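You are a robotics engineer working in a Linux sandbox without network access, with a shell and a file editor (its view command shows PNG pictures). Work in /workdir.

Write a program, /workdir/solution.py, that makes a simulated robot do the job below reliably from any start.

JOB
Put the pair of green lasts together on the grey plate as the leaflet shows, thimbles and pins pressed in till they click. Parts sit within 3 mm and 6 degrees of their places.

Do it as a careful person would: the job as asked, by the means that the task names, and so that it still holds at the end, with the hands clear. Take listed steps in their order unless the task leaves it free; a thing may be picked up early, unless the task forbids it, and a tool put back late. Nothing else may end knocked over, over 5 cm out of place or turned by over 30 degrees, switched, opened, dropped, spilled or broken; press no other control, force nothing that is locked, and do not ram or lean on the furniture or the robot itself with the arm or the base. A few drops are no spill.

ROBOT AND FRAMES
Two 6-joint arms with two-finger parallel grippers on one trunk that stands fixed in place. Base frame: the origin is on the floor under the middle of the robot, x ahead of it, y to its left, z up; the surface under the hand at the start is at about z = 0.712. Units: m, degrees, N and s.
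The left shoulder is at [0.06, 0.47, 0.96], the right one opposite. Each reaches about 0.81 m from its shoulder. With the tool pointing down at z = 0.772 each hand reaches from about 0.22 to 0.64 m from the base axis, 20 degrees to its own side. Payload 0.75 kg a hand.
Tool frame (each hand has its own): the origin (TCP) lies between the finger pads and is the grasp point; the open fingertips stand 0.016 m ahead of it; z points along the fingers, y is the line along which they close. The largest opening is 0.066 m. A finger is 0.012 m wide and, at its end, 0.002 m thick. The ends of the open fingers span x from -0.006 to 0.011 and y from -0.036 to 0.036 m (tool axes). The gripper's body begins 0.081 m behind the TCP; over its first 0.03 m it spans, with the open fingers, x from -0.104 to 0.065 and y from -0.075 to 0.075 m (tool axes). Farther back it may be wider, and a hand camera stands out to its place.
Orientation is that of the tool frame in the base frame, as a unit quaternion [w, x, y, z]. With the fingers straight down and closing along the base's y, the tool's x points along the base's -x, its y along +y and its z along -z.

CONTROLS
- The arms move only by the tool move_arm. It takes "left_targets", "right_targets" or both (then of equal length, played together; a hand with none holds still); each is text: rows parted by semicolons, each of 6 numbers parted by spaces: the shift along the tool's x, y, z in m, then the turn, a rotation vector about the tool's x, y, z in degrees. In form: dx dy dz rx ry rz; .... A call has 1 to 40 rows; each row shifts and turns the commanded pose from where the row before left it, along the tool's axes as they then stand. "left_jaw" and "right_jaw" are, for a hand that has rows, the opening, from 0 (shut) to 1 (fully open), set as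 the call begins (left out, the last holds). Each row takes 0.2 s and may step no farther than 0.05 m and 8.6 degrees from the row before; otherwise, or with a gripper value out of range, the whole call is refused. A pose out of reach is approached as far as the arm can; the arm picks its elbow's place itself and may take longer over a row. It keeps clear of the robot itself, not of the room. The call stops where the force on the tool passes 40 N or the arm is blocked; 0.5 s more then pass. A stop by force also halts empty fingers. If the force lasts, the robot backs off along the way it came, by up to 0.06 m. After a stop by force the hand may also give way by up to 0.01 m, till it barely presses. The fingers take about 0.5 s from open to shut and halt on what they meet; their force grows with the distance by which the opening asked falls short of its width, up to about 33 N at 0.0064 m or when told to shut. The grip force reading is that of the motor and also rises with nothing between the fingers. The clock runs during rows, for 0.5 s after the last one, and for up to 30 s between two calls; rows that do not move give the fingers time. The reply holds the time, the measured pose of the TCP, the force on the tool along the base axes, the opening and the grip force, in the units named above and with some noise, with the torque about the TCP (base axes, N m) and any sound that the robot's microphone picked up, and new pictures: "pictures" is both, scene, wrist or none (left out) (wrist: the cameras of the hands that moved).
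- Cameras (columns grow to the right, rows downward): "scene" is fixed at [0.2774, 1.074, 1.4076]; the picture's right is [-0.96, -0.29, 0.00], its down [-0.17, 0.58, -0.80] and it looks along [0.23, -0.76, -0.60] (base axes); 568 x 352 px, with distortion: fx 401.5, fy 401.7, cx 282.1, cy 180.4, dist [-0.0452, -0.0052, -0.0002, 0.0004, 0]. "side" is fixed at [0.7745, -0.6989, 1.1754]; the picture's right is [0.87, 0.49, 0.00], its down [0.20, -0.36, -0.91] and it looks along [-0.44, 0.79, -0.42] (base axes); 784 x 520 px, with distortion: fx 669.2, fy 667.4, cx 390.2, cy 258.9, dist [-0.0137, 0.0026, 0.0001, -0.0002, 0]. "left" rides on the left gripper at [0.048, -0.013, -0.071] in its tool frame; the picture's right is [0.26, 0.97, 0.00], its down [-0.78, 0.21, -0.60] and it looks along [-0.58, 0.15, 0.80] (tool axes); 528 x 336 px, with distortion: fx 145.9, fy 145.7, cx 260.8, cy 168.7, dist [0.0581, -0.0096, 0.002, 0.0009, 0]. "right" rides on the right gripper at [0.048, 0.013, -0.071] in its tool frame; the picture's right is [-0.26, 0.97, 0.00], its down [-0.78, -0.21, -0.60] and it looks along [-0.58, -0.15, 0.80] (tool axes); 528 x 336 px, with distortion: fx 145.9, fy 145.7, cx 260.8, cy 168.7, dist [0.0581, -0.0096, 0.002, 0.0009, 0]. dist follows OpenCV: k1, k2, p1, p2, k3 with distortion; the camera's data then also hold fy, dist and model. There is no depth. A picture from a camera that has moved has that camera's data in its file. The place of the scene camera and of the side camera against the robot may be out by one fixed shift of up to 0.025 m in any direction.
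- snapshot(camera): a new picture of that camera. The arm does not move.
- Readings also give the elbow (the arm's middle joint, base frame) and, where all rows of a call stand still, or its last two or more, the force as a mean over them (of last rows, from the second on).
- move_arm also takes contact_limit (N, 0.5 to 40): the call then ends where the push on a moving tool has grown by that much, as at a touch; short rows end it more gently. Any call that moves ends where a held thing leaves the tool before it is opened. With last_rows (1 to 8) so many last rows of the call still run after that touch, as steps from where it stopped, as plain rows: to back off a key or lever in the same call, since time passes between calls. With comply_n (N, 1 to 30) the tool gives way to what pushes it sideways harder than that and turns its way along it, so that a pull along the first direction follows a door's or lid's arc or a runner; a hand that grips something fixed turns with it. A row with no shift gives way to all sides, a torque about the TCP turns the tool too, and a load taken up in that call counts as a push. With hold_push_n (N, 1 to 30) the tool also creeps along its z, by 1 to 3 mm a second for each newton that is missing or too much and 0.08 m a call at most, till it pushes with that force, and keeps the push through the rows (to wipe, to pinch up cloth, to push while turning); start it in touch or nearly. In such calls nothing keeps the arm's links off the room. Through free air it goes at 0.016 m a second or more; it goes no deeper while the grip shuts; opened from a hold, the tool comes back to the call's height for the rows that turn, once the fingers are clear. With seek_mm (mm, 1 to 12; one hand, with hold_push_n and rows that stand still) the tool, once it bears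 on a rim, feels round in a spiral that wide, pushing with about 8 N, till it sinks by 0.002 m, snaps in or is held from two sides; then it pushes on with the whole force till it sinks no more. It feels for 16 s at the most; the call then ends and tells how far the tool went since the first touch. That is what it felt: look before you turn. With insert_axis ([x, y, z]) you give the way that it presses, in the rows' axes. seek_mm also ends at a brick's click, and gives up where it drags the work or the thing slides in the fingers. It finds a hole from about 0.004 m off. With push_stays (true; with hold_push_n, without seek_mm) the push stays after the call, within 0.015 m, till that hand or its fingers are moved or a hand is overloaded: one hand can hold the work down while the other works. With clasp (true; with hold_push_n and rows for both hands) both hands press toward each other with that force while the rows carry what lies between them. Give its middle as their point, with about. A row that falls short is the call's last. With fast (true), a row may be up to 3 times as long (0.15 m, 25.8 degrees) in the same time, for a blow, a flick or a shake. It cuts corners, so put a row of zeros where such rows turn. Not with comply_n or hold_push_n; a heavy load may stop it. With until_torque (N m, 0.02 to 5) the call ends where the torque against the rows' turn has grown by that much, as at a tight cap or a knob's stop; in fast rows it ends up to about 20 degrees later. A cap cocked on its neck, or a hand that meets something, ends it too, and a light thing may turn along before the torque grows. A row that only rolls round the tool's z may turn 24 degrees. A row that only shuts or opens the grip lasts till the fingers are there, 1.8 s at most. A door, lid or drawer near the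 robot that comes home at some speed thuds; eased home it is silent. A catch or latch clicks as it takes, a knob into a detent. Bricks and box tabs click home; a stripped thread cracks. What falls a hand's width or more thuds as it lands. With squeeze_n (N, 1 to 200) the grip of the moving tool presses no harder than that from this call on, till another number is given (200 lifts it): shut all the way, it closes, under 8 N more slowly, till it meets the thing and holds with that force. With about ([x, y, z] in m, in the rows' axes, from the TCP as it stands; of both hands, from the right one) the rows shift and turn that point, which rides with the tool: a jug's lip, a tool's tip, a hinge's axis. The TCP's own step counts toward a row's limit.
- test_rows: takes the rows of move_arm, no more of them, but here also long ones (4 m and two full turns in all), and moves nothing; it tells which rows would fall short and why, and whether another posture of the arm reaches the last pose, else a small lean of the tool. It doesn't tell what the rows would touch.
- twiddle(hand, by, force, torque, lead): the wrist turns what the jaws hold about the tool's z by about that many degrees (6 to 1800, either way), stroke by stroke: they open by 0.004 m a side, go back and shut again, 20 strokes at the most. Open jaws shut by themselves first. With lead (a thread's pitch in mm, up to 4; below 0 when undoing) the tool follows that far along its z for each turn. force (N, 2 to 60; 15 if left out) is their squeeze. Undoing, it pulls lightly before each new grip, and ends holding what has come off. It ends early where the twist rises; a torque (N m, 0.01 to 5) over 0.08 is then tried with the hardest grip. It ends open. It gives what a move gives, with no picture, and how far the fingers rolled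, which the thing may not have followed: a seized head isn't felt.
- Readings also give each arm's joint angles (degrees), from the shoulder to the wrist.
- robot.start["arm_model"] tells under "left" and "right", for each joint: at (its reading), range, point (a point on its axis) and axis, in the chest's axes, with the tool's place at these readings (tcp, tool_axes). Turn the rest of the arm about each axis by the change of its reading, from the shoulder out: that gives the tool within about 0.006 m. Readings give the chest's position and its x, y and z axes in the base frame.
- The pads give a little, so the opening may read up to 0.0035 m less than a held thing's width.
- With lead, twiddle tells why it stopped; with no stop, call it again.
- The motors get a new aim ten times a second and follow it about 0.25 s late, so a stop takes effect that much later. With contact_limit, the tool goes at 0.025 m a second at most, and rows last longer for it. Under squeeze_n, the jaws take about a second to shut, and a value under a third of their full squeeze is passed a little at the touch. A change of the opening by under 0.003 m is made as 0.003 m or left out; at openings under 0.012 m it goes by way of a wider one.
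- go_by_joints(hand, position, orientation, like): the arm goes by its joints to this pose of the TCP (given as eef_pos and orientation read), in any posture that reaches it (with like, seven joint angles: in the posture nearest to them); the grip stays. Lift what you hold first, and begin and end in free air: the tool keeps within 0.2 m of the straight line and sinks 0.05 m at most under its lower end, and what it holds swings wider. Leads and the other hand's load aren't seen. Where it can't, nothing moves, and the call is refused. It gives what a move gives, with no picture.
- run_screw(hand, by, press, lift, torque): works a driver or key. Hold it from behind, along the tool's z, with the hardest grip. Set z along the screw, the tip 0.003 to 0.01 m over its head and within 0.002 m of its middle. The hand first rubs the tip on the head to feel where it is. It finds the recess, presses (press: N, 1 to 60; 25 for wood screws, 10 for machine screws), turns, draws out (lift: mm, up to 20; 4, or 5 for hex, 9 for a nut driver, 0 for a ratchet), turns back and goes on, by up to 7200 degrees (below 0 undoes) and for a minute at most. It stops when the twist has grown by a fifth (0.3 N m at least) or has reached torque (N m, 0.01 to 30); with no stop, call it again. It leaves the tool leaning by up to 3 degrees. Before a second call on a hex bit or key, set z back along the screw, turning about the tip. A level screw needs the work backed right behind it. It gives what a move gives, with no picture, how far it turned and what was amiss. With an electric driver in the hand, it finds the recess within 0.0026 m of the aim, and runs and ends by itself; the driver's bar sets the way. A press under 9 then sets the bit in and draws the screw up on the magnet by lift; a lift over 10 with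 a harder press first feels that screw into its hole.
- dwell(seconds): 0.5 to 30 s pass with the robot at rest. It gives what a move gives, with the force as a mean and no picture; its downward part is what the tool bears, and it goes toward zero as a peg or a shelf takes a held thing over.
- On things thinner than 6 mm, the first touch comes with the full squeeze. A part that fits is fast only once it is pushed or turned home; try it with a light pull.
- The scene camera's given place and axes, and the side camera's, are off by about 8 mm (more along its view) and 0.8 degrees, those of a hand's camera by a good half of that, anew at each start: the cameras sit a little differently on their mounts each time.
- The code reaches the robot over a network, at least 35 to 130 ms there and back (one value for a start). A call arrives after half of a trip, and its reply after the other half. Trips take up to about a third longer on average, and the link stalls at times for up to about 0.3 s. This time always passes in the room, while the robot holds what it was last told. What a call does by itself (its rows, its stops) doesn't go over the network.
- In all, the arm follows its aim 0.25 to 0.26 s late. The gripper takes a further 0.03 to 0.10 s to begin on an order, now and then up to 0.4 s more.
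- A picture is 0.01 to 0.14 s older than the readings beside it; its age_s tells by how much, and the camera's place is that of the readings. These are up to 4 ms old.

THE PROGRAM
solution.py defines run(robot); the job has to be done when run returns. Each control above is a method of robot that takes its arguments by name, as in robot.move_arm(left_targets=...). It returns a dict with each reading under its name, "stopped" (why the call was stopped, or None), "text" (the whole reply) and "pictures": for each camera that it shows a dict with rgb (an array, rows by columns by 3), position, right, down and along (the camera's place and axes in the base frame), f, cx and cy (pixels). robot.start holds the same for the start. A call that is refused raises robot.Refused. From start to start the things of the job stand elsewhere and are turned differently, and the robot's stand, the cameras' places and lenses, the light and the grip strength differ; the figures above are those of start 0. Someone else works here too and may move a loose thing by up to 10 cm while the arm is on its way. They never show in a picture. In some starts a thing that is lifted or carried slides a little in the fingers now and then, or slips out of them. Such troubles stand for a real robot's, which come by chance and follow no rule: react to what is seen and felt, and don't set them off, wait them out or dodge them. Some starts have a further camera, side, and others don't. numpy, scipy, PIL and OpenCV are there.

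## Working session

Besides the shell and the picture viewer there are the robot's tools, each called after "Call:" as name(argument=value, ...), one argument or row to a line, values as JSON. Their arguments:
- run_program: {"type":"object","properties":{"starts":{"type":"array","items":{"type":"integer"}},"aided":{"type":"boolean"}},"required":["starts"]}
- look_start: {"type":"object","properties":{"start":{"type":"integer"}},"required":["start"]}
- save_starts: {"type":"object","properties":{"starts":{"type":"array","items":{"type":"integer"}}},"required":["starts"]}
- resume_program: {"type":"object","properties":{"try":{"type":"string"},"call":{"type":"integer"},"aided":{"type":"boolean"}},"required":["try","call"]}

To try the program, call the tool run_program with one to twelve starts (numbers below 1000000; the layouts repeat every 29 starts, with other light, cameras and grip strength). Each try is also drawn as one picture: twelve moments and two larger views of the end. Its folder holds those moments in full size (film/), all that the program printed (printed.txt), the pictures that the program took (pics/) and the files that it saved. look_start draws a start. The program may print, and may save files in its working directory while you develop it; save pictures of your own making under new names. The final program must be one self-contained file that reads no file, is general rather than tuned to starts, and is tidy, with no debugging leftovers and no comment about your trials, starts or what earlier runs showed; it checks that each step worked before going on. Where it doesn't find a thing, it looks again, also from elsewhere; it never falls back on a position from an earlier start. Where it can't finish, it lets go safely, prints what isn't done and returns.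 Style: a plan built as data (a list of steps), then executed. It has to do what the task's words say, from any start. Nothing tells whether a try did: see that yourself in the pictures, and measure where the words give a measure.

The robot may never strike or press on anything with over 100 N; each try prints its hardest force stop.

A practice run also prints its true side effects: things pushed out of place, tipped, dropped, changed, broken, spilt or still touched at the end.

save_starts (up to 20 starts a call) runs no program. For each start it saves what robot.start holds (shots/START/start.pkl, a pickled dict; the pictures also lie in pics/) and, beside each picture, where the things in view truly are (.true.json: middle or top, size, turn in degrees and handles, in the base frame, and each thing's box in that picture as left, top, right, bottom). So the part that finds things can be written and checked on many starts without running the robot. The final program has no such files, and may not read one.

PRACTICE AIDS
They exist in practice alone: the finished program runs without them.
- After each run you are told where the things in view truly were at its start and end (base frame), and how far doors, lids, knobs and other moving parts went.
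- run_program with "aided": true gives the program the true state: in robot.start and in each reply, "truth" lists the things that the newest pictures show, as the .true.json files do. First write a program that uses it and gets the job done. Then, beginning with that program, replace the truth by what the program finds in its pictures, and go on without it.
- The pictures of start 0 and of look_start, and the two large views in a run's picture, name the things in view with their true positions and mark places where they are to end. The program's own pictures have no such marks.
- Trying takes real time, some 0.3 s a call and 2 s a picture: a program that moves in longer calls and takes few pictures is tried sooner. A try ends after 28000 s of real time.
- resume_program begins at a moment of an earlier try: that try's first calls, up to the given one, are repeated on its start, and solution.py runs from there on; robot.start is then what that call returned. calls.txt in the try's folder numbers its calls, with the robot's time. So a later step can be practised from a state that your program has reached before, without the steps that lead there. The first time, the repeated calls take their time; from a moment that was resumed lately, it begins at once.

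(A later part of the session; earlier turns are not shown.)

```bash
cd /workdir && sed -n 1,560p solution.py
```

```text
"""Assembles a pair of two-part shoe lasts on their pairing plate.

The hand cameras find every part by its outline. One filter keeps the poses of all parts and the
calibration of both arms, so that each part is brought to its seat as seen in the same picture.
The job itself is the list PLAN at the end.
"""
import contextlib
import copy
import itertools

import cv2
import numpy as np
from scipy.spatial import KDTree

MM = 1e-3
DEG = np.pi / 180
TABLE = 0.712
AHEAD, _, UP = np.eye(3)
SIGN = {"left": 1, "right": -1}


# ---------------------------------------------------------------- poses

def turn(vector):
    """Rotation matrix of a rotation vector in radians."""
    return cv2.Rodrigues(np.array(vector, float))[0]


def about(axis, degrees):
    """Rotation matrix about the axis 'x', 'y' or 'z'."""
    return turn(np.eye(3)["xyz".index(axis)] * degrees * DEG)


def turn_vector(rotation):
    """Rotation vector of a rotation matrix, in radians."""
    skew = (rotation - rotation.T)[[2, 0, 1], [1, 2, 0]] / 2
    sine, cosine = np.linalg.norm(skew), (np.trace(rotation) - 1) / 2
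    if cosine < -0.99:
        return cv2.Rodrigues(np.array(rotation))[0].ravel()
    return skew * (np.arctan2(sine, cosine) / sine if sine > 1e-12 else 1.0)


def pose(place=(0, 0, 0), rotation=np.eye(3)):
    out = np.eye(4)
    out[:3, :3], out[:3, 3] = rotation, place
    return out


def flat(x, y, yaw=0.0, z=TABLE):
    return pose((x, y, z), about("z", yaw))


def inverse(frame):
    return pose(-frame[:3, 3] @ frame[:3, :3], frame[:3, :3].T)


def carry(frame, points):
    return np.asarray(points) @ frame[:3, :3].T + frame[:3, 3]


def shifted(frame, shift):
    return pose(frame[:3, 3] + shift, frame[:3, :3])


def nudged(frame, step):
    """The frame shifted by step[:3] and turned about its own origin by step[3:]."""
    return pose(frame[:3, 3] + step[:3], turn(step[3:]) @ frame[:3, :3])


def step_to(start, end):
    """The step that nudges one frame into another."""
    return np.r_[end[:3, 3] - start[:3, 3], turn_vector(end[:3, :3] @ start[:3, :3].T)]


def lever(arm):
    """Maps a small step about one point to the same motion about a point `arm` away."""
    out = np.eye(6)
    out[:3, 3:] = np.cross(np.eye(3), arm).T
    return out


def spread(mm, degrees, rotation=np.eye(3)):
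    """Covariance of a step, from its deviations along and about the axes of `rotation`."""
    root = np.kron(np.eye(2), rotation) * np.r_[np.ones(3) * mm * MM, np.ones(3) * degrees * DEG]
    return root @ root.T


def unit(vectors):
    return vectors / (np.linalg.norm(vectors, axis=-1, keepdims=True) + 1e-15)


def heading(vector):
    return np.arctan2(vector[1], vector[0]) / DEG


def angle(a, b):
    return np.arccos(np.clip(unit(a) @ unit(b), -1, 1)) / DEG


# ---------------------------------------------------------------- meshes

# How the colour changes across an edge, from outside to inside; "any" has no fixed sense.
CUES = {"any": (0, 0, 0), "dark": (-.33, -.34, -.33), "green": (-.7, 1, -.3), "brass": (.8, .1, -.9),
        "red": (1, -.7, -.3), "bare": (.7, -1, .3)}
CUE_COLOURS = np.array(list(CUES.values()), np.float32)


class Mesh:
    """Corner points, quadrilateral faces, and edges as (point, point, face, face, cue)."""

    def __init__(self, points, faces, edges, solid):
        self.points, self.faces, self.edges, self.solid = points, faces, edges, solid
        corners = points[faces]
        self.normals = unit(np.cross(corners[:, 2] - corners[:, 0], corners[:, 3] - corners[:, 1]))
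        self.middles = corners.mean(1)
        self.triangles = np.r_[faces[solid][:, :3], faces[solid][:, [0, 2, 3]]]

    def __add__(self, other):
        p, f = len(self.points), len(self.faces)
        return Mesh(np.r_[self.points, other.points], np.r_[self.faces, other.faces + p],
                    np.r_[self.edges, other.edges + [p, p, f, f, 0]], np.r_[self.solid, other.solid])

    def moved(self, frame):
        return Mesh(carry(frame, self.points), self.faces, self.edges, self.solid)

    def plain(self):
        """The same shape without edges to look for."""
        return Mesh(self.points, self.faces, self.edges[:0], self.solid)

    def mirrored(self):
        return Mesh(self.points * [1, -1, 1], self.faces[:, ::-1], self.edges, self.solid)


def loft(rings, cue):
    """A closed solid through anticlockwise rings of points in mm, from the bottom up."""
    rings = np.array(rings, float) * MM
    ends = np.repeat(rings[[0, -1]].mean(1, keepdims=True), rings.shape[1], 1)
    rings = np.r_[ends[:1], rings, ends[1:]]
    point = np.arange(rings.size // 3).reshape(rings.shape[:2])
    face, beside = point[:-1], np.roll(point, -1, 1)
    faces = np.stack([point[:-1], beside[:-1], beside[1:], point[1:]], -1).reshape(-1, 4)
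    upright = np.stack([point[:-1], point[1:], face, np.roll(face, 1, 1)], -1)[1:-1]
    level = np.stack([point[1:-1], beside[1:-1], face[1:], face[:-1]], -1)
    edges = np.r_[upright.reshape(-1, 4), level.reshape(-1, 4)]
    edges = np.c_[edges, np.full(len(edges), list(CUES).index(cue))]
    return Mesh(rings.reshape(-1, 3), faces, edges, np.ones(len(faces), bool))


def rim(ring, cue):
    """The border of a flat patch that is seen from above only, such as the mouth of a hole."""
    n = len(ring)
    k = np.arange(n)
    faces = np.array([np.arange(4) * n // 4, [0] * 4])
    edges = np.c_[k, (k + 1) % n, 0 * k, 0 * k + 1, 0 * k + list(CUES).index(cue)]
    return Mesh(np.array(ring) * MM, faces, edges, np.zeros(2, bool))


def circle(radius, z, at=(0, 0), n=16):
    a = np.arange(n) * 2 * np.pi / n
    radius = radius * (1 + 3.3 / n ** 2)
    return np.c_[at[0] + radius * np.cos(a), at[1] + radius * np.sin(a), np.full(n, z)]


def oblong(x0, x1, y0, y1, z):
    return np.array([[x0, y0, z], [x1, y0, z], [x1, y1, z], [x0, y1, z]], float)


def lathe(profile, cue, at=(0, 0), n=16):
    return loft([circle(radius, z, at, n) for radius, z in profile], cue)


def joined(meshes):
    return sum(meshes[1:], meshes[0])


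def box(half_x, half_y, height, cue):
    return loft([oblong(-half_x, half_x, -half_y, half_y, z) for z in (0, height)], cue)


# ---------------------------------------------------------------- shapes of the parts, in mm

# Level sections of the left last: height, back, front, four sine and three cosine terms of its side.
LAST_SECTIONS = [
    (0, -56.5, 66.4, 25.4, 1.3, 3.4, -3.8, -0.4, -3.2, -3.0),
    (7, -71.5, 72.4, 27.2, 2.9, 3.1, -3.2, 0.3, -3.5, -3.4),
    (14, -73.2, 71.1, 27.5, 3.3, 3.0, -2.3, 0.0, -3.9, -3.3),
    (21, -72.7, 63.6, 26.8, 2.7, 3.1, -2.1, 0.5, -2.9, -2.7),
    (27, -71.3, 49.6, 26.4, 1.4, 3.1, -1.0, 1.0, -1.4, -1.7),
    (32.5, -70.0, 37.1, 26.0, 0.4, 2.9, -0.1, 1.1, -0.3, -0.8),
    (39, -67.3, 24.9, 23.8, -0.1, 2.3, 0.2, 1.0, -0.1, -0.1),
    (47, -64.0, 14.8, 19.5, -0.2, 2.0, 0.1, 1.0, -0.1, -0.1),
    (55, -61.2, 8.8, 16.7, -0.2, 1.9, 0.0, 1.0, 0.0, -0.2),
    (63.2, -57.1, 3.1, 13.4, 0.1, 1.2, 0.1, 1.1, -0.1, 0.0)]
CUT, STEP, CROWN = -22.74, 32.5, 63.2
BORE, PIN_HOLE, DOWEL = (-41.0, 1.3), (-10.05, 1.3), (8.26, -4.84)
PLATE_TOP, POCKET_FLOOR, RACK_HOLES = 12.26, 9.6, (-66.6, -22.2, 22.2, 66.6)
PEGS = [(-69.87, 25.03), (-69.87, 61.42), (72.7, 18.5), (70.04, 56.1)]
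# Sections of a finger: depth along the tool, its extent in x, and its extent in y beyond the jaw.
FINGER_SECTIONS = np.array([(-68, -31, 31, 8.0, 54), (-57, -29, 30, 7.3, 50), (-50, -24.6, 22.9, 6.61, 27),
                            (-12, -10.94, 14.71, 2.84, 14.26), (16.45, -0.77, 8.92, 0.15, 2.12)])


def last_section(z, back, front, *terms):
    """A ring of 40 points, of which the first 23 lie ahead of the cut."""
    cut = np.arccos((2 * CUT - back - front) / (front - back))
    a = np.r_[np.linspace(-cut, cut, 22, endpoint=False), np.linspace(cut, 2 * np.pi - cut, 18, endpoint=False)]
    side = np.c_[np.sin(np.outer(a, [1, 2, 3, 4])), np.cos(np.outer(a, [0, 1, 2]))] @ terms
    return np.c_[(back + front) / 2 + (front - back) / 2 * np.cos(a), side, np.full(40, z)]


def body_mesh():
    rings = np.array([last_section(*section) for section in LAST_SECTIONS])
    heel = rings[5:].copy()
    heel[0] += (heel[1] - heel[0]) * 0.01
    heel[:, :23] = np.linspace(heel[:, 0], heel[:, 22], 23, axis=1)
    return (loft(np.r_[rings[:6], heel], "green") + rim(circle(6.05, CROWN, BORE), "dark") + rim(circle(3.3, STEP, PIN_HOLE), "dark")
            + lathe([(2.6, STEP), (2.6, STEP + 5.5), (1.6, STEP + 6.5)], "bare", DOWEL, 10))


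def block_mesh():
    rings = [last_section(*section)[:23] for section in LAST_SECTIONS[5:]]
    return (loft(rings, "green") + rim(circle(3.55, CROWN, PIN_HOLE), "dark")).moved(pose((0, 0, -STEP * MM)))


def heel_mesh():
    a = np.linspace(90, 270, 19) * DEG
    c = np.cos(a)
    edge = np.c_[15.87 + 32.01 * c, np.sin(a) * (20.07 - 2.73 * c + 4.4 * c ** 2 - 1.84 * c ** 4)]
    studs = [lathe([(2.32, 2.2), (2.32, 11.7), (1.4, 13.1)], "any", (-0.15, y), 10) for y in (-10.23, 10.23)]
    return joined([loft([np.c_[edge, np.full(19, z)] for z in (0, 2.2)], "any")] + studs)


def thimble_mesh():
    return lathe([(3.8, -16), (5.65, -13.5), (5.65, 13), (7.8, 13), (7.8, 16)], "any") + rim(circle(3.45, 16), "dark")


def pin_mesh():
    return lathe([(1.3, -44), (2.5, -42), (2.5, 0), (6.15, 0), (6.15, 13), (4.5, 15)], "brass", n=12)


def tie_mesh():
    pegs = [lathe([(1.5, -22), (2.7, -20), (2.7, 0)], "any", (x, 0), 10) for x in (-43.3, 43.3)]
    return joined([box(53.5, 7.75, 14, "red")] + pegs)


def rack_mesh():
    return joined([box(85.5, 14.6, 21.7, "brass")] + [rim(circle(6.55, 21.7, (x, 0)), "dark") for x in (-66.6, 66.6)])


def plate_mesh(border):
    """The plate; its border serves to find it, but is too like its shadow to measure by."""
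    pegs = joined([lathe([(3.89, PLATE_TOP), (3.89, 25.94), (2.09, 30)], "brass", at, 10) for at in PEGS])
    slab = box(88, 90, PLATE_TOP, "dark") if border else box(88, 90, POCKET_FLOOR, "dark").plain()
    return slab + pegs + pegs.mirrored()


def finger_rings(opening, levels):
    """Sections of the finger on the tool's +y side at the given depths."""
    x0, x1, y0, y1 = (np.interp(levels, FINGER_SECTIONS[:, 0], column) for column in FINGER_SECTIONS.T[1:])
    half = opening / MM / 2
    return np.array([oblong(*section) for section in zip(x0, x1, y0 + half, y1 + half, levels)])


# ---------------------------------------------------------------- fitting meshes to pictures

class View:
    """A picture with the pose of its camera and a mask of the pixels that show the scene.

    Its `screens` are triangles that may hide what is looked for. Its `greenery` are those of green things,
    against which other green things have no outline.
    """

    def __init__(self, picture, camera, balance=1.0):
        self.rgb = (picture["rgb"] * balance).astype(np.float32)
        self.camera = camera
        self.focus = np.array([picture["f"], picture.get("fy", picture["f"])])
        self.centre = np.array([picture["cx"], picture["cy"]])
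        self.bend = picture.get("dist", [0] * 5)[:4]
        self.free = np.zeros(self.rgb.shape[:2], np.uint8)
        self.free[3:-3, 3:-3] = 1
        self.slopes, self.screens, self.greenery = {}, [], []

    def pixels(self, points):
        local = (points - self.camera[:3, 3]) @ self.camera[:3, :3]
        xy = np.clip(local[..., :2] / np.maximum(local[..., 2:], 1e-3), -3, 3)
        x, y = xy[..., 0], xy[..., 1]
        r = np.minimum(x * x + y * y, 5)
        k1, k2, p1, p2 = self.bend
        k = 1 + r * (k1 + k2 * r)
        bent = np.stack([x * k + 2 * p1 * x * y + p2 * (r + 2 * x * x), y * k + 2 * p2 * x * y + p1 * (r + 2 * y * y)], -1)
        return bent * self.focus + self.centre

    def sample(self, image, pixels, how=cv2.INTER_LINEAR):
        """Values of an image of this view's size at a two-dimensional array of pixels."""
        return cv2.remap(image, pixels.astype(np.float32), None, how)

    def shows(self, points):
        return self.sample(self.free, self.pixels(points)[None], cv2.INTER_NEAREST)[0] > 0

    def without(self, shapes):
        """A copy in which the given sets of points are masked out."""
        view = copy.copy(self)
        view.free, view.slopes = self.free.copy(), {}
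        for points in shapes:
            if carry(inverse(self.camera), points)[:, 2].min() > 0.01:
                cv2.fillConvexPoly(view.free, cv2.convexHull(self.pixels(points).round().astype(np.int32)), 0)
        return view

    def slope(self, cue, blur):
        if (cue, blur) not in self.slopes:
            self.slopes[cue, blur] = squashed_slope(self.rgb, cue, blur, 0.12) * self.free[..., None]
        return self.slopes[cue, blur]


def squashed_slope(rgb, cue, blur, faint):
    """Gradient of a cue, squashed so that all edges beyond a faint one count much alike."""
    smooth = cv2.GaussianBlur(rgb, (0, 0), blur)
    light = smooth.mean(2) + 25
    value = smooth @ CUE_COLOURS[cue] / light if cue > 1 else -np.log(light)
    slope = np.dstack([cv2.Sobel(value, -1, 1, 0), cv2.Sobel(value, -1, 0, 1)]) * (blur * 0.3)
    return slope / np.sqrt((slope ** 2).sum(2, keepdims=True) + faint ** 2)


def hidden(view, points, triangles):
    """Which points lie behind one of the triangles."""
    points, triangles = carry(inverse(view.camera), points), carry(inverse(view.camera), triangles)
    triangles = triangles[(triangles[..., 2] > 0.004).all(1)]
    p, t = points[:, :2] / points[:, 2:], triangles[..., :2] / triangles[..., 2:]
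    low, high = t.min(1), t.max(1)
    i, j = np.nonzero((p[:, :1] >= low[:, 0]) & (p[:, :1] <= high[:, 0]) & (p[:, 1:] >= low[:, 1]) & (p[:, 1:] <= high[:, 1]))
    d = t[j] - p[i, None]
    share = d[:, [1, 2, 0], 0] * d[:, [2, 0, 1], 1] - d[:, [1, 2, 0], 1] * d[:, [2, 0, 1], 0]
    share /= share.sum(1, keepdims=True) + 1e-18
    nearness = (share / triangles[j, :, 2]).sum(1)
    out = np.zeros(len(points), bool)
    out[i[(share >= 0).all(1) & (nearness * (points[i, 2] - 1.2 * MM) > 1)]] = True
    return out


class Outline:
    """Points along the visible edges of a mesh, with their outward directions in the picture."""

    def __init__(self, view, mesh, frame):
        eye = view.camera[:3, 3]
        facing = (mesh.normals * unit(carry(inverse(frame), eye) - mesh.middles)).sum(1) > np.where(mesh.solid, 0, 0.2)
        edges = mesh.edges[facing[mesh.edges[:, 2]] != facing[mesh.edges[:, 3]]]
        corners = carry(frame, mesh.points)
        ends = view.pixels(corners[edges[:, :2]])
        run = np.r_[0, np.cumsum(np.minimum(np.linalg.norm(ends[:, 1] - ends[:, 0], axis=1), 500) / 2.2)]
        at = np.arange(0.5, max(run[-1], 0.6))
        edge = np.clip(np.searchsorted(run, at) - 1, 0, len(edges) - 1)
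        share, edges = ((at - run[edge]) / (np.diff(run)[edge] + 1e-9))[:, None], edges[edge]
        a, b = corners[edges[:, 0]], corners[edges[:, 1]]
        points = a + (b - a) * share
        inward = carry(frame, mesh.middles[np.where(facing[edges[:, 2]], edges[:, 2], edges[:, 3])]) - points
        out = unit(np.cross(points - eye, b - a))
        out *= -np.sign((out * inward).sum(1, keepdims=True))
        seen = view.shows(points) & ((points - eye) @ view.camera[:3, 2] > 0.015)
        screens = np.concatenate([corners[mesh.triangles], *view.screens])
        seen[seen] = ~hidden(view, (points + out * 0.4 * MM)[seen], screens)
        green = seen & (edges[:, 4] == list(CUES).index("green"))
        if view.greenery and green.any():
            seen[green] = ~hidden(view, eye + 10 * (points + out * MM - eye)[green], np.concatenate(view.greenery))
        self.points, self.cues = points[seen], edges[seen, 4]
        self.pixels = view.pixels(self.points)
        self.flow = (view.pixels(self.points[:, None] + 1e-5 * np.eye(3)) - self.pixels[:, None]) / 1e-5
        along = np.einsum("nij,ni->nj", self.flow, (b - a)[seen])
        across = unit(along[:, ::-1] * [1, -1])
        self.across = across * np.sign(np.einsum("nij,ni,nj->n", self.flow, out[seen], across))[:, None]
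        arms = self.points - frame[:3, 3]
        self.flow = np.concatenate([self.flow, np.cross(arms[..., None], self.flow, axis=1)], 1)
        self.rates = np.einsum("nij,nj->ni", self.flow, self.across)

    def peaks(self, view, reach):
        """Offsets and strengths of the colour steps within `reach` pixels across each point."""
        offsets = np.arange(-reach - 1.5, reach + 1.51, 0.5)
        lines = self.pixels[:, None] + offsets[:, None] * self.across[:, None]
        along = (self.across[:, ::-1] * [1, -1])[:, None]
        s = sum(view.sample(view.rgb, lines + k * along, cv2.INTER_CUBIC) for k in (-0.9, 0, 0.9)) / 3
        step = (s[:, :-6] + 2 * s[:, 1:-5] + s[:, 2:-4] - s[:, 4:-2] - 2 * s[:, 5:-1] - s[:, 6:]) / 4
        e = np.where(self.cues[:, None] == 0, np.sqrt((step ** 2).mean(2)), (step * CUE_COLOURS[self.cues][:, None]).sum(2))
        before, here, after = e[:, :-2], e[:, 1:-1], e[:, 2:]
        contrast = here / (s[:, 4:-4].mean(2) + 25) * view.sample(view.free, lines[:, 4:-4], cv2.INTER_NEAREST)
        peak = (here >= before) & (here > after) & (contrast > 0.02)
        place = offsets[4:-4] + 0.25 * (before - after) / np.where(peak, before - 2 * here + after, -1) * peak
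        contrast = contrast * peak
        return place, contrast ** 2 / (contrast ** 2 + 0.07 ** 2) * np.sqrt(contrast / (contrast.max(1, keepdims=True) + 1e-9))


def match(place, strength, expected, blur):
    """For each outline point the offset of its likely edge, and the trust in it."""
    weight = strength * np.exp(-0.5 * ((place - expected[:, None]) / blur) ** 2)
    total = weight.sum(1)
    return (weight * place).sum(1) / (total + 1e-9), total / (total + 0.15)


NORMAL_DRAWS = np.random.default_rng(0).standard_normal((1500, 6))


def rough_steps(view, line, doubt, count):
    """The few distinct steps within `doubt` that lay an outline best on the picture's edges."""
    pick = np.unique(np.linspace(0, len(line.cues) - 1, 160).astype(int))
    flow, cues = line.flow[pick], line.cues[pick]
    draws = NORMAL_DRAWS @ np.linalg.cholesky(doubt + 1e-14 * np.eye(6)).T
    moves = np.tensordot(draws, flow, (1, 1))
    blur = float(np.clip(np.round(moves.std(0).mean() / 3), 1, 3))
    score = -0.004 * (NORMAL_DRAWS ** 2).sum(1)
    for cue in np.unique(cues):
        k = cues == cue
        agree = -(view.sample(view.slope(cue, blur), line.pixels[pick][k] + moves[:, k]) * line.across[pick][k]).sum(2)
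        score += (agree if cue else np.abs(agree)).mean(1) * np.sqrt(k.mean())
    steps = []
    for _ in range(count):
        best = score.argmax()
        steps.append(draws[best])
        score[np.linalg.norm(moves - moves[best], axis=2).mean(1) < 1.5 * blur + 1] = -9
    return steps


class Fit:
    """A mesh laid on a picture: its pose, the doubt left in it, and the share of its edges that were found."""

    def __init__(self, view, mesh, guess, doubt, step=np.zeros(6), blurs=(2.5, 1.7, 1.2, 0.9, 0.7)):
        prior = np.linalg.inv(doubt)
        self.frame, self.doubt, self.count = guess, doubt, 0
        self.quality = self.weakest = self.worth = self.surprise = 0.0
        for blur in blurs:
            self.line = line = Outline(view, mesh, nudged(guess, step))
            if len(line.cues) < 12:
                return
            place, strength = line.peaks(view, np.ceil(2.5 * blur + 1))
            change = np.zeros(6)
            for _ in range(4):
                offset, trust = match(place, strength, line.rates @ change, blur)
                weighted = line.rates.T * trust * 0.4 / blur ** 2
                self.knowledge = weighted @ line.rates
                change = np.linalg.solve(self.knowledge + prior, weighted @ offset - prior @ step)
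            step = step + change
        self.trust = trust
        self.frame, self.doubt = nudged(guess, step), np.linalg.inv(self.knowledge + prior)
        self.quality, self.count, self.surprise = trust.mean(), len(trust), step @ prior @ step
        counts = np.bincount(line.cues)
        shares = np.bincount(line.cues, trust) / np.maximum(counts, 1)
        self.weakest = shares[counts >= min(12, counts.max())].min()
        self.worth = np.average(shares, weights=np.sqrt(counts)) * self.count / (self.count + 10) - 0.003 * self.surprise

    @property
    def sound(self):
        return self.worth > 0.42 and self.surprise < 30


def best_fit(view, mesh, guess, doubt, hints=()):
    """The best of the fits from a guess, from hints and from the rough matches around the guess."""
    fits = [Fit(view, mesh, guess, doubt, step_to(guess, start)) for start in (guess, *hints)]
    line = Outline(view, mesh, guess)
    if len(line.cues) >= 12:
        wobble = np.sqrt(((line.rates @ doubt) * line.rates).sum(1).mean())
        steps = rough_steps(view, line, doubt, int(np.clip(wobble, 1, 7))) if wobble > 1.2 else []
        fits += [Fit(view, mesh, guess, doubt, step) for step in steps]
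    return max(fits, key=lambda fit: fit.worth)


# ---------------------------------------------------------------- finding things anywhere on the bench

def plan_view(mesh, rest):
    """Points, outward directions and cues of a mesh's outline as seen from straight above."""
    blank = {"rgb": np.zeros((420, 420, 3)), "f": 1500, "cx": 210, "cy": 210}
    line = Outline(View(blank, pose(UP, about("x", 180))), mesh, rest)
    pick = np.unique(np.linspace(0, len(line.cues) - 1, 110).astype(int))
    return line.points[pick], (line.across[pick] * [1, -1]) @ [1, 1j], line.cues[pick]


class Chart:
    """The edges of several pictures, laid out on level planes over a stretch of the bench."""

    def __init__(self, views, low, high, cell):
        self.views, self.low, self.cell, self.layers = views, np.array(low), cell, {}
        self.grid = np.stack(np.meshgrid(*[np.arange(a, b, cell) for a, b in zip(low, high)], indexing="ij"), -1)

    def layer(self, cue, level):
        """Edge directions as complex numbers; their angles are doubled where the cue has no sense."""
        if (cue, level) not in self.layers:
            points = np.dstack([self.grid, np.full(self.grid.shape[:2], TABLE + level)]).astype(np.float32)
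            total, weights = 0, 0
            for view in self.views:
                pixels, ray = view.pixels(points), points - view.camera[:3, 3]
                weight = cv2.erode(view.sample(view.free, pixels, cv2.INTER_NEAREST), np.ones((5, 5))) * -unit(ray)[..., 2] ** 3
                slope = squashed_slope(view.sample(view.rgb, pixels), cue, 1.0, 0.04).view(np.complex64)[..., 0]
                slope = 1j * slope.conj()
                total, weights = total + weight * (slope if cue else slope ** 2), weights + weight
            self.layers[cue, level] = (total / np.maximum(weights, 0.15)).astype(np.complex64)
        return self.layers[cue, level]

    def candidates(self, mesh, rest, count, apart=22 * MM):
        """The poses at which the outline of a resting mesh best agrees with the edges, with few edges around it."""
        points, outward, cues = plan_view(mesh, rest)
        spots = points[:, :2] @ [1, 1j] / self.cell
        border = int(np.abs(spots).max()) + 2
        keys = [(cue, round(z / (3 * self.cell)) * 3 * self.cell) for cue, z in zip(cues, points[:, 2])]
        layers = {key: np.pad(self.layer(*key), border) for key in set(keys)}
        weights = np.bincount(cues)[cues] ** -0.5
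        yaws = np.linspace(0, 360, int(2.5 * border), endpoint=False)
        rows, columns = self.grid.shape[:2]
        best, best_yaw = np.full((rows, columns), -9.0), np.zeros((rows, columns))
        for yaw in yaws:
            spin, score = np.exp(1j * yaw * DEG), np.zeros((rows, columns), np.complex64)
            for spot, out, key, weight in zip(spots * spin, outward * spin, keys, weights / weights.sum()):
                i, j = border + round(spot.real), border + round(spot.imag)
                score += layers[key][i:i + rows, j:j + columns] * np.complex64(weight * (-out if key[0] else out ** 2).conjugate())
            best_yaw[score.real > best] = yaw
            best = np.maximum(best, score.real)
        ring = np.abs(np.hypot(*np.mgrid[-border - 10:border + 11, -border - 10:border + 11]) - border - 5) < 4
        best -= 0.5 * cv2.filter2D(np.abs(self.layer(0, 0.0)), -1, ring / ring.sum())
        found = []
        for _ in range(count):
            i, j = np.unravel_index(best.argmax(), best.shape)
            found.append((float(best[i, j]), flat(*self.grid[i, j], best_yaw[i, j]) @ rest))
            best[np.linalg.norm(self.grid - self.grid[i, j], axis=2) < apart] = -9
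        return found


# ---------------------------------------------------------------- what is believed, and how firmly

class Belief:
    """The joint doubt of all estimates, kept as in an extended Kalman filter."""

    def __init__(self):
        self.estimates, self.doubt = [], np.zeros((0, 0))

    def rates(self, terms):
        """One matrix from pairs of an estimate and its effect on what is observed."""
        out = np.zeros((6, len(self.doubt)))
        for estimate, effect in terms:
            out[:, estimate.slot] += effect
        return out

    def learn(self, rates, before, step, after):
        """Takes in an observation that moved by `step` while its doubt shrank from `before` to `after`."""
        gain = self.doubt @ rates.T @ np.linalg.inv(before)
        self.doubt = self.doubt - gain @ (before - after) @ gain.T
        self.doubt = (self.doubt + self.doubt.T) / 2
        for estimate in self.estimates:
            change = gain[estimate.slot] @ step
            estimate.value = nudged(estimate.value, change) if estimate.value.ndim == 2 else estimate.value + change


class Estimate:
    """Six uncertain numbers: a pose, or one number for each joint."""

    def __init__(self, belief, value, doubt):
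        self.belief, self.slot = belief, slice(len(belief.doubt), len(belief.doubt) + 6)
        belief.estimates.append(self)
        belief.doubt = np.pad(belief.doubt, (0, 6))
        self.reset(value, doubt)

    def reset(self, value, doubt):
        self.value = value
        self.loosen(doubt, 0)

    def loosen(self, doubt, keep=1.0):
```

```bash
cd /workdir && sed -n 561,1100p solution.py
```

```text
        """Adds fresh doubt, keeping only a share of the old."""
        self.belief.doubt[self.slot] *= keep
        self.belief.doubt[:, self.slot] *= keep
        self.belief.doubt[self.slot, self.slot] += doubt

    def observe(self, frame, noise):
        """Takes in that the pose is about the given one."""
        rates = self.belief.rates([(self, np.eye(6))])
        self.belief.learn(rates, self.doubt + noise, step_to(self.value, frame), np.zeros((6, 6)))

    def recast(self, value, terms):
        """Takes a new value whose error is a sum of effects of the present estimates."""
        change = np.eye(len(self.belief.doubt))
        change[self.slot] = self.belief.rates(terms)
        self.belief.doubt, self.value = change @ self.belief.doubt @ change.T, value

    @property
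    def doubt(self):
        return self.belief.doubt[self.slot, self.slot]


# ---------------------------------------------------------------- arm geometry

JOINT_LOW = np.array([-175, -104, 2, -175, -105, -175])
JOINT_HIGH = np.array([175, 70, 178, 175, 126, 175])
LINKS = np.array([[0, 0, 0], [0.0595, 0, 0.3], [0, 0, 0.2], [0, 0, 0.1], [0, 0, 0], [0, 0, 0.1998]])
LINK_MASSES = np.array([0, 0.8, 0.32, 0.42, 0.1, 0.85])
LINK_CENTRES = np.array([[0, 0, 0], [0.02, 0, 0.23], [0, 0, 0.1], [0, 0, 0.05], [0, 0, 0.045], [-0.012, 0, 0.1]])
FINGERTIP = np.array([4.1, 0, 16.45]) * MM


def shoulder(side):
    return np.array([0.06, 0.47 * SIGN[side], 0.96])


def chain(side, joints):
    """Tool pose, its Jacobian per degree, and the joints' gravity torques."""
    rotation, place = np.eye(3), shoulder(side)
    axes, pivots, centres = np.zeros((3, 6, 3))
    for k, axis in enumerate("zyyzyz"):
        rotation = rotation @ about(axis, joints[k])
        axes[k], pivots[k], centres[k] = rotation[:, "xyz".index(axis)], place, place + rotation @ LINK_CENTRES[k]
        place = place + rotation @ LINKS[k]
    masses = np.cumsum(LINK_MASSES[::-1])[::-1, None]
    moments = np.cumsum((LINK_MASSES[:, None] * centres)[::-1], 0)[::-1] - masses * pivots
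    torques = 9.81 * (axes[:, 1] * moments[:, 0] - axes[:, 0] * moments[:, 1])
    return pose(place, rotation), np.c_[np.cross(axes, place - pivots), axes].T * DEG, torques


def joints_for(side, tool, margin=2.0):
    """The elbow-up joint angles for a tool pose, or None if it is out of reach."""
    wrist = tool[:3, 3] - tool[:3, 2] * LINKS[5, 2] - shoulder(side)
    upper, fore, kink = np.linalg.norm(LINKS[1]), 0.3, np.arctan2(LINKS[1, 0], LINKS[1, 2])
    cosine = (wrist @ wrist - upper ** 2 - fore ** 2) / (2 * upper * fore)
    if abs(cosine) > np.cos((12 + margin) * DEG):
        return None
    bend = np.arccos(cosine)
    lift = np.arctan2(np.hypot(*wrist[:2]), wrist[2]) - np.arctan2(fore * np.sin(bend), upper + fore * cosine) - kink
    hand = (about("z", heading(wrist)) @ about("y", (lift + bend + kink) / DEG)).T @ tool[:3, :3]
    joints = np.array([heading(wrist), lift / DEG, (bend + kink) / DEG, heading(hand[:, 2]),
                       np.arccos(np.clip(hand[2, 2], -1, 1)) / DEG, heading(hand[2] * [-1, 1, 1])])
    if (joints < JOINT_LOW + margin).any() or (joints > JOINT_HIGH - margin).any() or joints[4] < 16 + margin:
        return None
    return joints


MISS_WEIGHTS = np.r_[1, 1, 0.6, [0.03] * 3]
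SAFE_LOW, SAFE_HIGH = np.array([-173, -102, 24, -173, 15, -173]), JOINT_HIGH - 1


def levers(side, angles, point):
    """How each joint moves a point given in the tool's frame, weighted as a miss is."""
    tool, jacobian, _ = chain(side, angles)
    return lever(tool[:3, :3] @ point) @ jacobian * MISS_WEIGHTS[:, None]


def resolve(side, angles, miss, point, still=()):
    """The change of the joints that best makes up a miss, without the `still` ones and within their limits."""
    effect, damping = levers(side, angles, point), np.full(6, 0.15 * MM)
    damping[list(still)] = 1
    for _ in range(3):
        change = np.linalg.solve(effect.T @ effect + np.diag(damping ** 2), effect.T @ (miss * MISS_WEIGHTS))
        damping[np.where(change > 0, angles + change > SAFE_HIGH, angles + change < SAFE_LOW)] = 1
    return change


def line(side, angles, tool, stride):
    """Joint angles along a straight line to a pose; at the end of a joint's range the tool's turn gives way."""
    start, end = (frame @ pose(FINGERTIP) for frame in (chain(side, angles)[0], tool))
    whole, path = step_to(start, end), []
    for share in np.linspace(0, 1, int(np.linalg.norm(whole * [1, 1, 1, 0.1, 0.1, 0.1]) / stride) + 2)[1:]:
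        for _ in range(4):
            miss = step_to(chain(side, angles)[0] @ pose(FINGERTIP), nudged(start, whole * share))
            change = resolve(side, angles, miss, FINGERTIP)
            angles = angles + change / max(np.abs(change).max() / 4, 1)
        path.append(angles)
    return path


def read_joints(reply, side):
    """Joint angles in one sense for both arms, sharpened by the finer reading of the tool's pose."""
    joints = np.delete(reply[side + "_joint angles"], 2) * np.where([1, 0, 0, 1, 0, 1], -SIGN[side], 1)
    tool, jacobian, _ = chain(side, joints)
    weights = 1 / np.r_[[0.1 * MM] * 3, [0.04 * DEG] * 3]
    misfit = step_to(tool, read_tool(reply, side)) * weights
    return joints + np.linalg.lstsq(np.r_[jacobian * weights[:, None], np.eye(6) / 0.03], np.r_[misfit, np.zeros(6)], rcond=None)[0]


def read_tool(reply, side):
    w, *vector = reply[side + "_orientation"]
    return pose(reply[side + "_eef_pos"], turn(unit(np.array(vector)) * 2 * np.arctan2(np.linalg.norm(vector), w)))


def read_camera(picture):
    left, _, right = np.linalg.svd(np.array([picture["right"], picture["down"], picture["along"]]).T)
    return pose(picture["position"], left @ right)


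# ---------------------------------------------------------------- the hand's shape

WIDEST = 0.066
HAND_BOXES = [((-22, 36), (-75, 75), (-110, -81)), ((-111, -60), (-22, 22), (-135, -95)),
              ((44, 66), (-25, 25), (-90, -70)), ((-50, 50), (-45, 45), (-170, -125))]
WRIST = unit(NORMAL_DRAWS[:250, :3]) * 0.06 - LINKS[5]
HAND_BODY = np.concatenate([np.stack(np.meshgrid(*[np.linspace(a, b, (b - a) // 13 + 2) for a, b in spans]), -1).reshape(-1, 3) * MM
                            for spans in HAND_BOXES] + [WRIST])


def hand_points(opening):
    """Points all over the hand, in the tool's frame."""
    rings = finger_rings(opening, [16.45, 13, 9, 4, -2, -10, -19, -29, -40, -50, -57, -68])
    finger = np.linspace(rings, np.roll(rings, 1, 1), 3, endpoint=False).reshape(-1, 3) * MM
    return np.r_[finger, finger * [1, -1, 1], HAND_BODY]


def fingers_mesh(opening):
    """Both fingers, with only those edges that are straight on the real ones."""
    finger = loft(finger_rings(opening, [-48, -12, 16.45]), "dark")
    x, _, z = finger.points[finger.edges[:, :2]].mean(1).T / MM
    finger.edges = finger.edges[(z > -47) & ((z > -11) | (x < 0))]
    return finger + finger.mirrored()


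def mask_fingers(view, tool, opening):
    rings = finger_rings(opening, np.linspace(-68, 16.45, 26)) * MM
    covered = np.zeros_like(view.free)
    for sign in (1, -1):
        pixels = view.pixels(carry(tool, rings * [1, sign, 1])).round().astype(np.int32)
        for near, far in zip(pixels, pixels[1:]):
            cv2.fillConvexPoly(covered, cv2.convexHull(np.r_[near, far]), 1)
    covered[int(0.8 * len(covered)):] = 1
    view.free[cv2.dilate(covered, np.ones((5, 5))) > 0] = 0
    view.slopes.clear()


# ---------------------------------------------------------------- moving an arm

OFFSET_DOUBT = np.diag([1.5, 1.5, 1.5, 2.0, 2.0, 2.0]) ** 2
SLACK_DOUBT = np.diag([0.1, 0.12, 0.15, 0.2, 0.2, 0.2]) ** 2
# How far a joint's aim runs ahead of the joint, going up and going down: degrees, and degrees per N m of load.
LAG = np.array([[0.14, 0.25, 0.15, 0.08, 0.17, 0.1], [-0.19, -0.65, -0.7, -0.03, -0.25, -0.17]])
LAG_PER_LOAD = np.array([[0, -0.065, 0, 0, -0.3, 0], [0, -0.245, 0, 0, -0.3, 0]])
STIFFNESS, LIGHT_TOUCH = 950.0, 3.5


class Setback(Exception):
    """Something did not go as planned."""


# A reckoning that breaks down is dealt with like a setback.
MISHAPS = (Setback, ValueError, LookupError, cv2.error)


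def require(condition, complaint):
    if not condition:
        raise Setback(complaint)


class Arm:
    """One arm, with its calibration; all poses are those of the true tool, not of its readings."""

    def __init__(self, robot, side, belief):
        self.robot, self.side, self.held, self.grasp, self.parked = robot, side, None, None, False
        self.joints = self.aim = read_joints(robot.start, side)
        self.offsets = Estimate(belief, np.zeros(6), OFFSET_DOUBT)
        self.slack = Estimate(belief, np.zeros(6), SLACK_DOUBT)
        mount = inverse(read_tool(robot.start, side)) @ read_camera(robot.start["pictures"][side])
        self.mount = Estimate(belief, mount, spread(4, 0.4))
        self.extra_lag, self.push, self.snaps, self.tints = np.zeros((2, 6)), 0.0, 0, []
        self.home = pose((0.27, 0.36 * SIGN[side], 1.0), about("y", 180))
        self.read(robot.start)

    @property
    def angles(self):
        return self.joints + self.offsets.value + self.slack.value

    @property
    def tool(self):
        return chain(self.side, self.angles)[0]

    @property
    def camera(self):
        return self.tool @ self.mount.value

    def bulk(self, opening=None):
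        """Points of the hand and of what it holds, in the tool's frame."""
        points = hand_points(self.opening if opening is None else opening)
        return np.r_[points, carry(self.held.pose.value, self.held.kind.mesh.points)] if self.held else points

    def effects(self, point):
        """How errors in the joints move a point that rides with the tool."""
        tool, jacobian, _ = chain(self.side, self.angles)
        return [(estimate, lever(point - tool[:3, 3]) @ jacobian) for estimate in (self.offsets, self.slack)]

    def read(self, reply):
        joints = read_joints(reply, self.side)
        keep = np.exp(-np.abs(joints - self.joints).sum() / 150)
        self.slack.value = self.slack.value * keep
        self.slack.loosen(SLACK_DOUBT * (1 - keep ** 2), keep)
        self.joints, self.opening, self.reply = joints, reply[self.side + "_opening"], reply
        self.snaps += any(word in str(reply.get("heard")) for word in ("snap", "click"))

    def command(self, control, **arguments):
        try:
            self.read(getattr(self.robot, control)(**arguments))
        except self.robot.Refused as refusal:
            raise Setback(f"the {self.side} arm has refused a move: {refusal}") from None
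        if self.reply["stopped"]:
            self.aim, self.push = self.joints, 0.0
            raise Setback(f"the {self.side} arm was stopped: {self.reply['stopped']}")

    def picture(self):
        self.send([], still=1, pictures="wrist")
        picture = self.reply["pictures"][self.side]
        pixels = picture["rgb"][:120:3, ::3].reshape(-1, 3).astype(float)
        pixels = pixels[(pixels.max(1) < 250) & (np.ptp(pixels, axis=1) < 0.3 * pixels.max(1))]
        if len(pixels) > 100 and len(self.tints) < 12:
            self.tints.append(np.median(pixels[pixels.sum(1) >= np.median(pixels.sum(1))], 0))
        tint = np.mean(self.tints or [np.ones(3)], 0)
        return View(picture, self.camera, tint.mean() / tint)

    def lags(self, joints):
        return LAG + LAG_PER_LOAD * chain(self.side, joints)[2] + self.extra_lag

    def send(self, aims, opening=None, still=0, **options):
        """Commands the arm through a list of joint aims."""
        poses, last = [chain(self.side, self.aim)[0]], self.aim
        for aim in aims:
            change = step_to(poses[-1], chain(self.side, aim)[0])
            count = max(np.linalg.norm(change[:3]) / 0.035, np.linalg.norm(change[3:]) / DEG / 7, np.abs(aim - last).max() / 7)
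            poses += [chain(self.side, between)[0] for between in np.linspace(last, aim, int(count) + 2)[1:]]
            last = aim
        steps = [inverse(a) @ b for a, b in zip(poses, poses[1:])] + [np.eye(4)] * still
        rows = [" ".join(f"{v:.7f}" for v in np.r_[step[:3, 3], turn_vector(step[:3, :3]) / DEG]) for step in steps]
        if opening is not None:
            options[self.side + "_jaw"] = float(np.clip(opening / WIDEST, 0, 1))
        for first in range(0, len(rows), 40):
            self.command("move_arm", **{self.side + "_targets": "; ".join(rows[first:first + 40])}, **options)
        self.aim = last
        require("leant on" not in self.reply["text"] or not aims, f"the {self.side} arm has touched something")

    def follow(self, path, opening=None, push=0.0):
        """Moves through true joint angles, each joint's aim leading it by what its friction takes, and by a push."""
        aims, start = [], self.joints
        here, lead, way, self.push = start, self.aim - start - self.push, np.zeros(6), push
        for angles in path:
            goal = angles - self.angles + start
            way = np.where(np.abs(goal - here) > 0.05, np.sign(goal - here), 0)
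            rising, falling = self.lags(goal)
            usual = np.where(way > 0, rising, falling)
            usual = np.where((lead - usual) * way > 0, (lead + usual) / 2, usual) if len(path) == 1 else usual
            wanted = np.where(way == 0, lead, usual)
            if np.abs(wanted - lead).max() > 0.6:
                aims.append(here + wanted + push)
            aims.append(goal + wanted + push)
            here, lead = goal, wanted
        self.send(aims, opening, still=int(np.abs(here - start).max() > 3))
        return way

    def pressing(self, height):
        """The lead of the joints that presses the tool straight up or down, as if to move it by a height."""
        lifts = chain(self.side, self.angles)[1][2]
        return height * lifts / (lifts @ lifts)

    def step(self, miss, point):
        """Makes a small move through free air, and learns the joints' friction from it.

        Shoulder and elbow are spared where turning them back would spoil more than it mends.
        """
        start, effect = self.joints, levers(self.side, self.angles, point)
        rising, falling = self.lags(start) - (self.aim - start - self.push)

        def harm(change):
            risk = 0.22 * np.where(change > 0, rising, falling) * (np.abs(change) > 0.05) * np.linalg.norm(effect, axis=0)
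            return np.linalg.norm(np.r_[effect @ change - miss * MISS_WEIGHTS, risk])

        change = min((resolve(self.side, self.angles, miss, point, still) for still in ((), (1,), (2,), (1, 2))), key=harm)
        way = self.follow([self.angles + change])
        surplus = self.aim - self.joints - self.lags(self.joints)
        self.extra_lag += 0.15 * np.clip(surplus, -0.6, 0.6) * [way > 0, way < 0] * (np.abs(self.joints - start) > 0.03)

    def miss(self, tool, point=np.zeros(3)):
        """The step that a point of the tool still has to make to a pose."""
        return step_to(self.tool @ pose(point), tool @ pose(point))

    def settle(self, tool, point, across, along, tries):
        for _ in range(tries):
            miss = self.miss(tool, point)
            if np.hypot(*miss[:2]) < across and abs(miss[2]) < along and np.linalg.norm(miss[3:]) < 1.5 * DEG:
                break
            self.step(miss, point)

    def glide(self, tool, point, force, guided=0.0, stride=2.4 * MM):
        """Goes up or down to a pose in short steps, and returns how far from it it was held up.

        It stops at a light touch, but over the last `guided` of the way it pushes with up to `force`. A snap ends it.
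        """
        way, snaps, push, idle = np.sign(self.miss(tool, point)[2]), self.snaps, 0.0, 0.0
        for _ in range(70):
            miss = self.miss(tool, point)
            left, length = miss[2] * way, np.clip(miss[2] * way, 1.2 * MM, stride)
            if left < 0.6 * MM or self.snaps > snaps:
                break
            upright = resolve(self.side, self.angles, np.r_[UP * way * length, 0, 0, 0], point)
            sideways = resolve(self.side, self.angles, miss * [1, 1, 0, 1, 1, 1] * (0.6 if left < guided else 1), point)
            # The shoulder must not turn back, or its friction would take up the push.
            share = 0.6 / max(-sideways[1] / upright[1], 0.6)
            self.follow([self.angles + upright + share * sideways], push=self.pressing(way * push))
            lost = length - (left - self.miss(tool, point)[2] * way)
            load, felt = (push - idle + lost) * STIFFNESS, -way * self.reply[self.side + "_ft_force"][2] - 2
            if lost > 0.7 * length and max(min(load, felt), load - 7) > (force if left < guided else LIGHT_TOUCH):
                break
            push = max(push + np.clip(lost - 0.3 * length, -5 * MM, 2 * MM), 0)
            idle = push if lost < 0.5 * length and left > guided else idle
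        if np.any(self.push):
            self.follow([self.angles])
        return max(self.miss(tool, point)[2] * way, 0)

    def ease(self):
        """Takes the load off what the tool rests on, without lifting it."""
        self.send([self.joints + self.lags(self.joints).mean(0)])

    def go_straight(self, tool):
        self.follow(line(self.side, self.angles, tool, 0.008))

    def approach(self, tool, point):
        """Lines up above a pose and goes down to it."""
        self.settle(shifted(tool, -UP * self.miss(tool, point)[2]), point, 1.5 * MM, 3 * MM, 3)
        self.go_straight(tool)

    def rise(self, height):
        self.go_straight(shifted(self.tool, UP * height))

    def grip(self, opening, squeeze=200):
        self.send([], opening, still=3, squeeze_n=squeeze)

    def go_home(self):
        """Goes to the resting pose by the joints, which also makes the aim exactly known."""
        aim = joints_for(self.side, self.home)
        like = np.insert(aim * np.where([1, 0, 0, 1, 0, 1], -SIGN[self.side], 1), 2, 0)
        self.command("go_by_joints", hand=self.side, position=self.home[:3, 3].tolist(), orientation=[0, 0, 1, 0], like=like.tolist())
        self.aim, self.parked = aim, True


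# ---------------------------------------------------------------- the things of the job

DOWN = about("y", 180)


def at(x=0.0, y=0.0, z=0.0, yaw=0.0):
    """A level pose given in mm."""
    return flat(x * MM, y * MM, yaw, z * MM)


def lying(height, pitch, roll=0):
    return pose((0, 0, height * MM), about("y", pitch) @ about("x", roll))


def centred(frame):
    """A pose as it stands over the bench, brought to the origin."""
    return shifted(frame, -np.r_[frame[:2, 3], TABLE])


class Kind:
    """A shape, with the pose in which it `lies` on the bench, `stands` in its rack, or `topples` to in a fall.

    It looks the same in so many `turns` about its z, and nearly so in so many `flips` about the vertical.
    """

    def __init__(self, mesh, lies=at(), stands=None, topples=(), turns=1, flips=2, grey=False):
        self.mesh, self.lies, self.stands, self.topples, self.flips, self.grey = mesh, lies, stands, topples, flips, grey
        self.middle = (mesh.points.min(0) + mesh.points.max(0)) / 2
        self.radius = np.linalg.norm(mesh.points - self.middle, axis=1).max()
        self.spins = [at(yaw=360 * k / turns) for k in range(turns)]

    def aligned(self, frame, like):
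        """A pose turned about its z toward another, as far as that makes no difference."""
        yaw, pitch = heading((inverse(frame) @ like)[:3, 0]), 360 / len(self.spins)
        return frame @ at(yaw=yaw if len(self.spins) > 2 else round(yaw / pitch) * pitch)

    def levelled(self, frame):
        """The exact pose of resting on the bench or in its rack, if the given one is close to that."""
        rests = [flat(*frame[:2, 3], heading(frame[:, 0 if rest[2, 2] > 0.5 else 2])) @ rest
                 for rest in (self.lies, self.stands) if rest is not None]
        return next((rest for rest in rests if abs(rest - frame)[2, 3] < 5 * MM and angle(rest[:3, 2], frame[:3, 2]) < 8), frame)

    def righting(self, frame):
        """The tilt at which a thing is set down: what lay upside down is turned only so far that it falls the right way."""
        if frame[2, 2] > -0.6:
            return np.eye(4)
        tilt = turn(unit(np.cross(frame[2, :3], UP)) * 66 * DEG)
        hinge = self.mesh.points[(self.mesh.points @ tilt[2]).argmin()]
        return pose(hinge - tilt @ hinge + UP * 2 * MM, tilt)

    def lookalikes(self, frame):
        """The poses of a resting thing that are easily taken for the given one."""
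        middle = pose(carry(frame, self.middle))
        return [middle @ at(yaw=360 * k / self.flips) @ inverse(middle) @ frame for k in range(self.flips)]


PLATE = Kind(plate_mesh(border=False))
HEEL = Kind(heel_mesh(), topples=[lying(11.3, 37, 180), lying(11.5, -37, 180)], flips=4, grey=True)
BODY = {"left": Kind(body_mesh(), topples=[lying(31.5, -3, -100), lying(27, -4, 96)]),
        "right": Kind(body_mesh().mirrored(), topples=[lying(31.5, -3, 100), lying(27, -4, -96)])}
BLOCK = {"left": Kind(block_mesh()), "right": Kind(block_mesh().mirrored())}
GREEN = (*BODY.values(), *BLOCK.values())
THIMBLE = Kind(thimble_mesh(), lying(6.7, 85.3), turns=36, grey=True)
PIN = Kind(pin_mesh(), lying(6.1, 85), at(z=47.5), turns=24, flips=1)
TIE = Kind(tie_mesh(), None, at(z=26), turns=2, flips=1)
RACK = Kind(rack_mesh(), turns=2, flips=1)
REST = Kind(box(55, 13, 22, "brass").plain(), turns=2, flips=1)


class Thing:
    """A thing on the bench or in a hand; while held, its pose counts in the tool's frame."""

    def __init__(self, belief, name, kind):
        self.name, self.kind = name, kind
        self.pose = Estimate(belief, np.eye(4), spread(1, 1))
        self.known = self.checked = self.measured = self.seated = self.fallen = False
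        self.holder, self.origin, self.nudge = None, None, np.zeros(2)

    @property
    def frame(self):
        return self.holder.tool @ self.pose.value if self.holder else self.pose.value

    @property
    def middle(self):
        return carry(self.frame, self.kind.middle)

    @property
    def points(self):
        return carry(self.frame, self.kind.mesh.points)

    @property
    def stands(self):
        """Whether it is upright with its pegs in holes."""
        return self.kind.stands is not None and self.frame[2, 2] > 0.9

    @property
    def leeway(self):
        """How far it may be from a guessed resting pose."""
        return loose_doubt(3, 10) + spread([5, 5, 2.5], 5) * self.fallen

    @property
    def rests(self):
        """The poses in which it may lie. What has fallen may have toppled, and may be on the plate."""
        poses = [at(z=height) @ rest for height in (0, PLATE_TOP) for rest in (self.kind.lies, *self.kind.topples) if rest is not None]
        return poses if self.fallen else poses[:1]

    def put(self, frame, doubt):
        self.pose.reset(frame, doubt)
        self.known, self.holder = True, None

    def attach(self, arm):
        back = np.kron(np.eye(2), arm.tool[:3, :3].T)
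        terms = [(self.pose, back)] + [(estimate, -back @ effect) for estimate, effect in arm.effects(self.frame[:3, 3])]
        self.pose.recast(inverse(arm.tool) @ self.frame, terms)
        self.holder, arm.held, self.seated, self.fallen = arm, self, False, False

    def detach(self):
        arm = self.holder
        self.pose.recast(self.frame, [(self.pose, np.kron(np.eye(2), arm.tool[:3, :3]))] + arm.effects(self.frame[:3, 3]))
        self.holder = arm.held = None


def loose_doubt(mm, degrees):
    """The doubt of a thing that may have slid and turned on what it stands on."""
    return spread([mm, mm, 0.1], [0.1, 0.1, degrees])


# ---------------------------------------------------------------- free space

# The robot's stand is a slab that overhangs the bench.
SLAB_FRONT, SLAB_BOTTOM, SLAB_TOP = 0.18, 0.79, 0.836
CLUTTER_HEIGHT, STRAY = 0.07, 0.1


def overhung(points, bottom=0.0, margin=0.014):
    """How far those of some points that are above `bottom` reach under the slab, or into it."""
    beside = (points[:, 2] > bottom) & (points[:, 2] < SLAB_TOP + 5 * MM)
    return max(SLAB_FRONT + margin - points[beside, 0].min(initial=1), 0)


class Terrain:
    """The heights of everything on the bench, widened by various margins.

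    The slab, and the clutter that is feared beyond the things that were seen, count in the two widest maps only.
    A further map holds all the places to which loose things may have strayed unseen.
    """

    LOW, CELL, SHAPE = np.array([0.0, -0.9]), 2 * MM, (450, 900)

    def __init__(self, things, cleared, floor, unseen):
        heights = np.full(self.SHAPE, floor, np.float32)
        self.strays = np.full(self.SHAPE, TABLE + unseen, np.float32)
        for thing in things:
            faces = thing.points[thing.kind.mesh.faces[thing.kind.mesh.solid]]
            tops, layer = faces[..., 2].max(1), np.zeros_like(heights)
            for k in np.argsort(tops):
                cv2.fillConvexPoly(layer, self.cells(faces[k])[:, ::-1].copy(), float(tops[k]))
            heights = np.maximum(heights, layer)
            if thing.kind is not PLATE and not thing.seated:
                cv2.circle(layer, self.cells(thing.middle)[::-1].tolist(), int((STRAY + thing.kind.radius) / self.CELL), tops.max(), -1)
                self.strays = np.maximum(self.strays, layer)
        clutter = TABLE + np.clip(1.5 * (self.outside(np.r_[cleared, cleared * [0, 1, 1]]) - 0.025), 0, CLUTTER_HEIGHT)
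        feared = np.maximum(heights, clutter)
        feared[:int(SLAB_FRONT / self.CELL) + 1] = SLAB_TOP
        self.near, self.close, self.wide, self.far = (cv2.dilate(layer, cv2.getStructuringElement(cv2.MORPH_ELLIPSE, (n, n)))
                                                      for layer, n in ((heights, 3), (heights, 5), (feared, 11), (feared, 25)))

    def outside(self, points):
        """How far each cell lies outside the hull of some points."""
        cells = np.ones(self.SHAPE, np.uint8)
        if len(points):
            cv2.fillConvexPoly(cells, cv2.convexHull(self.cells(points)[:, ::-1].copy()), 0)
        return np.minimum(cv2.distanceTransform(cells, cv2.DIST_L2, 3), 500) * self.CELL

    def cells(self, points):
        return np.clip(((points[..., :2] - self.LOW) / self.CELL).round(), 0, np.array(self.SHAPE) - 1).astype(np.int32)
```

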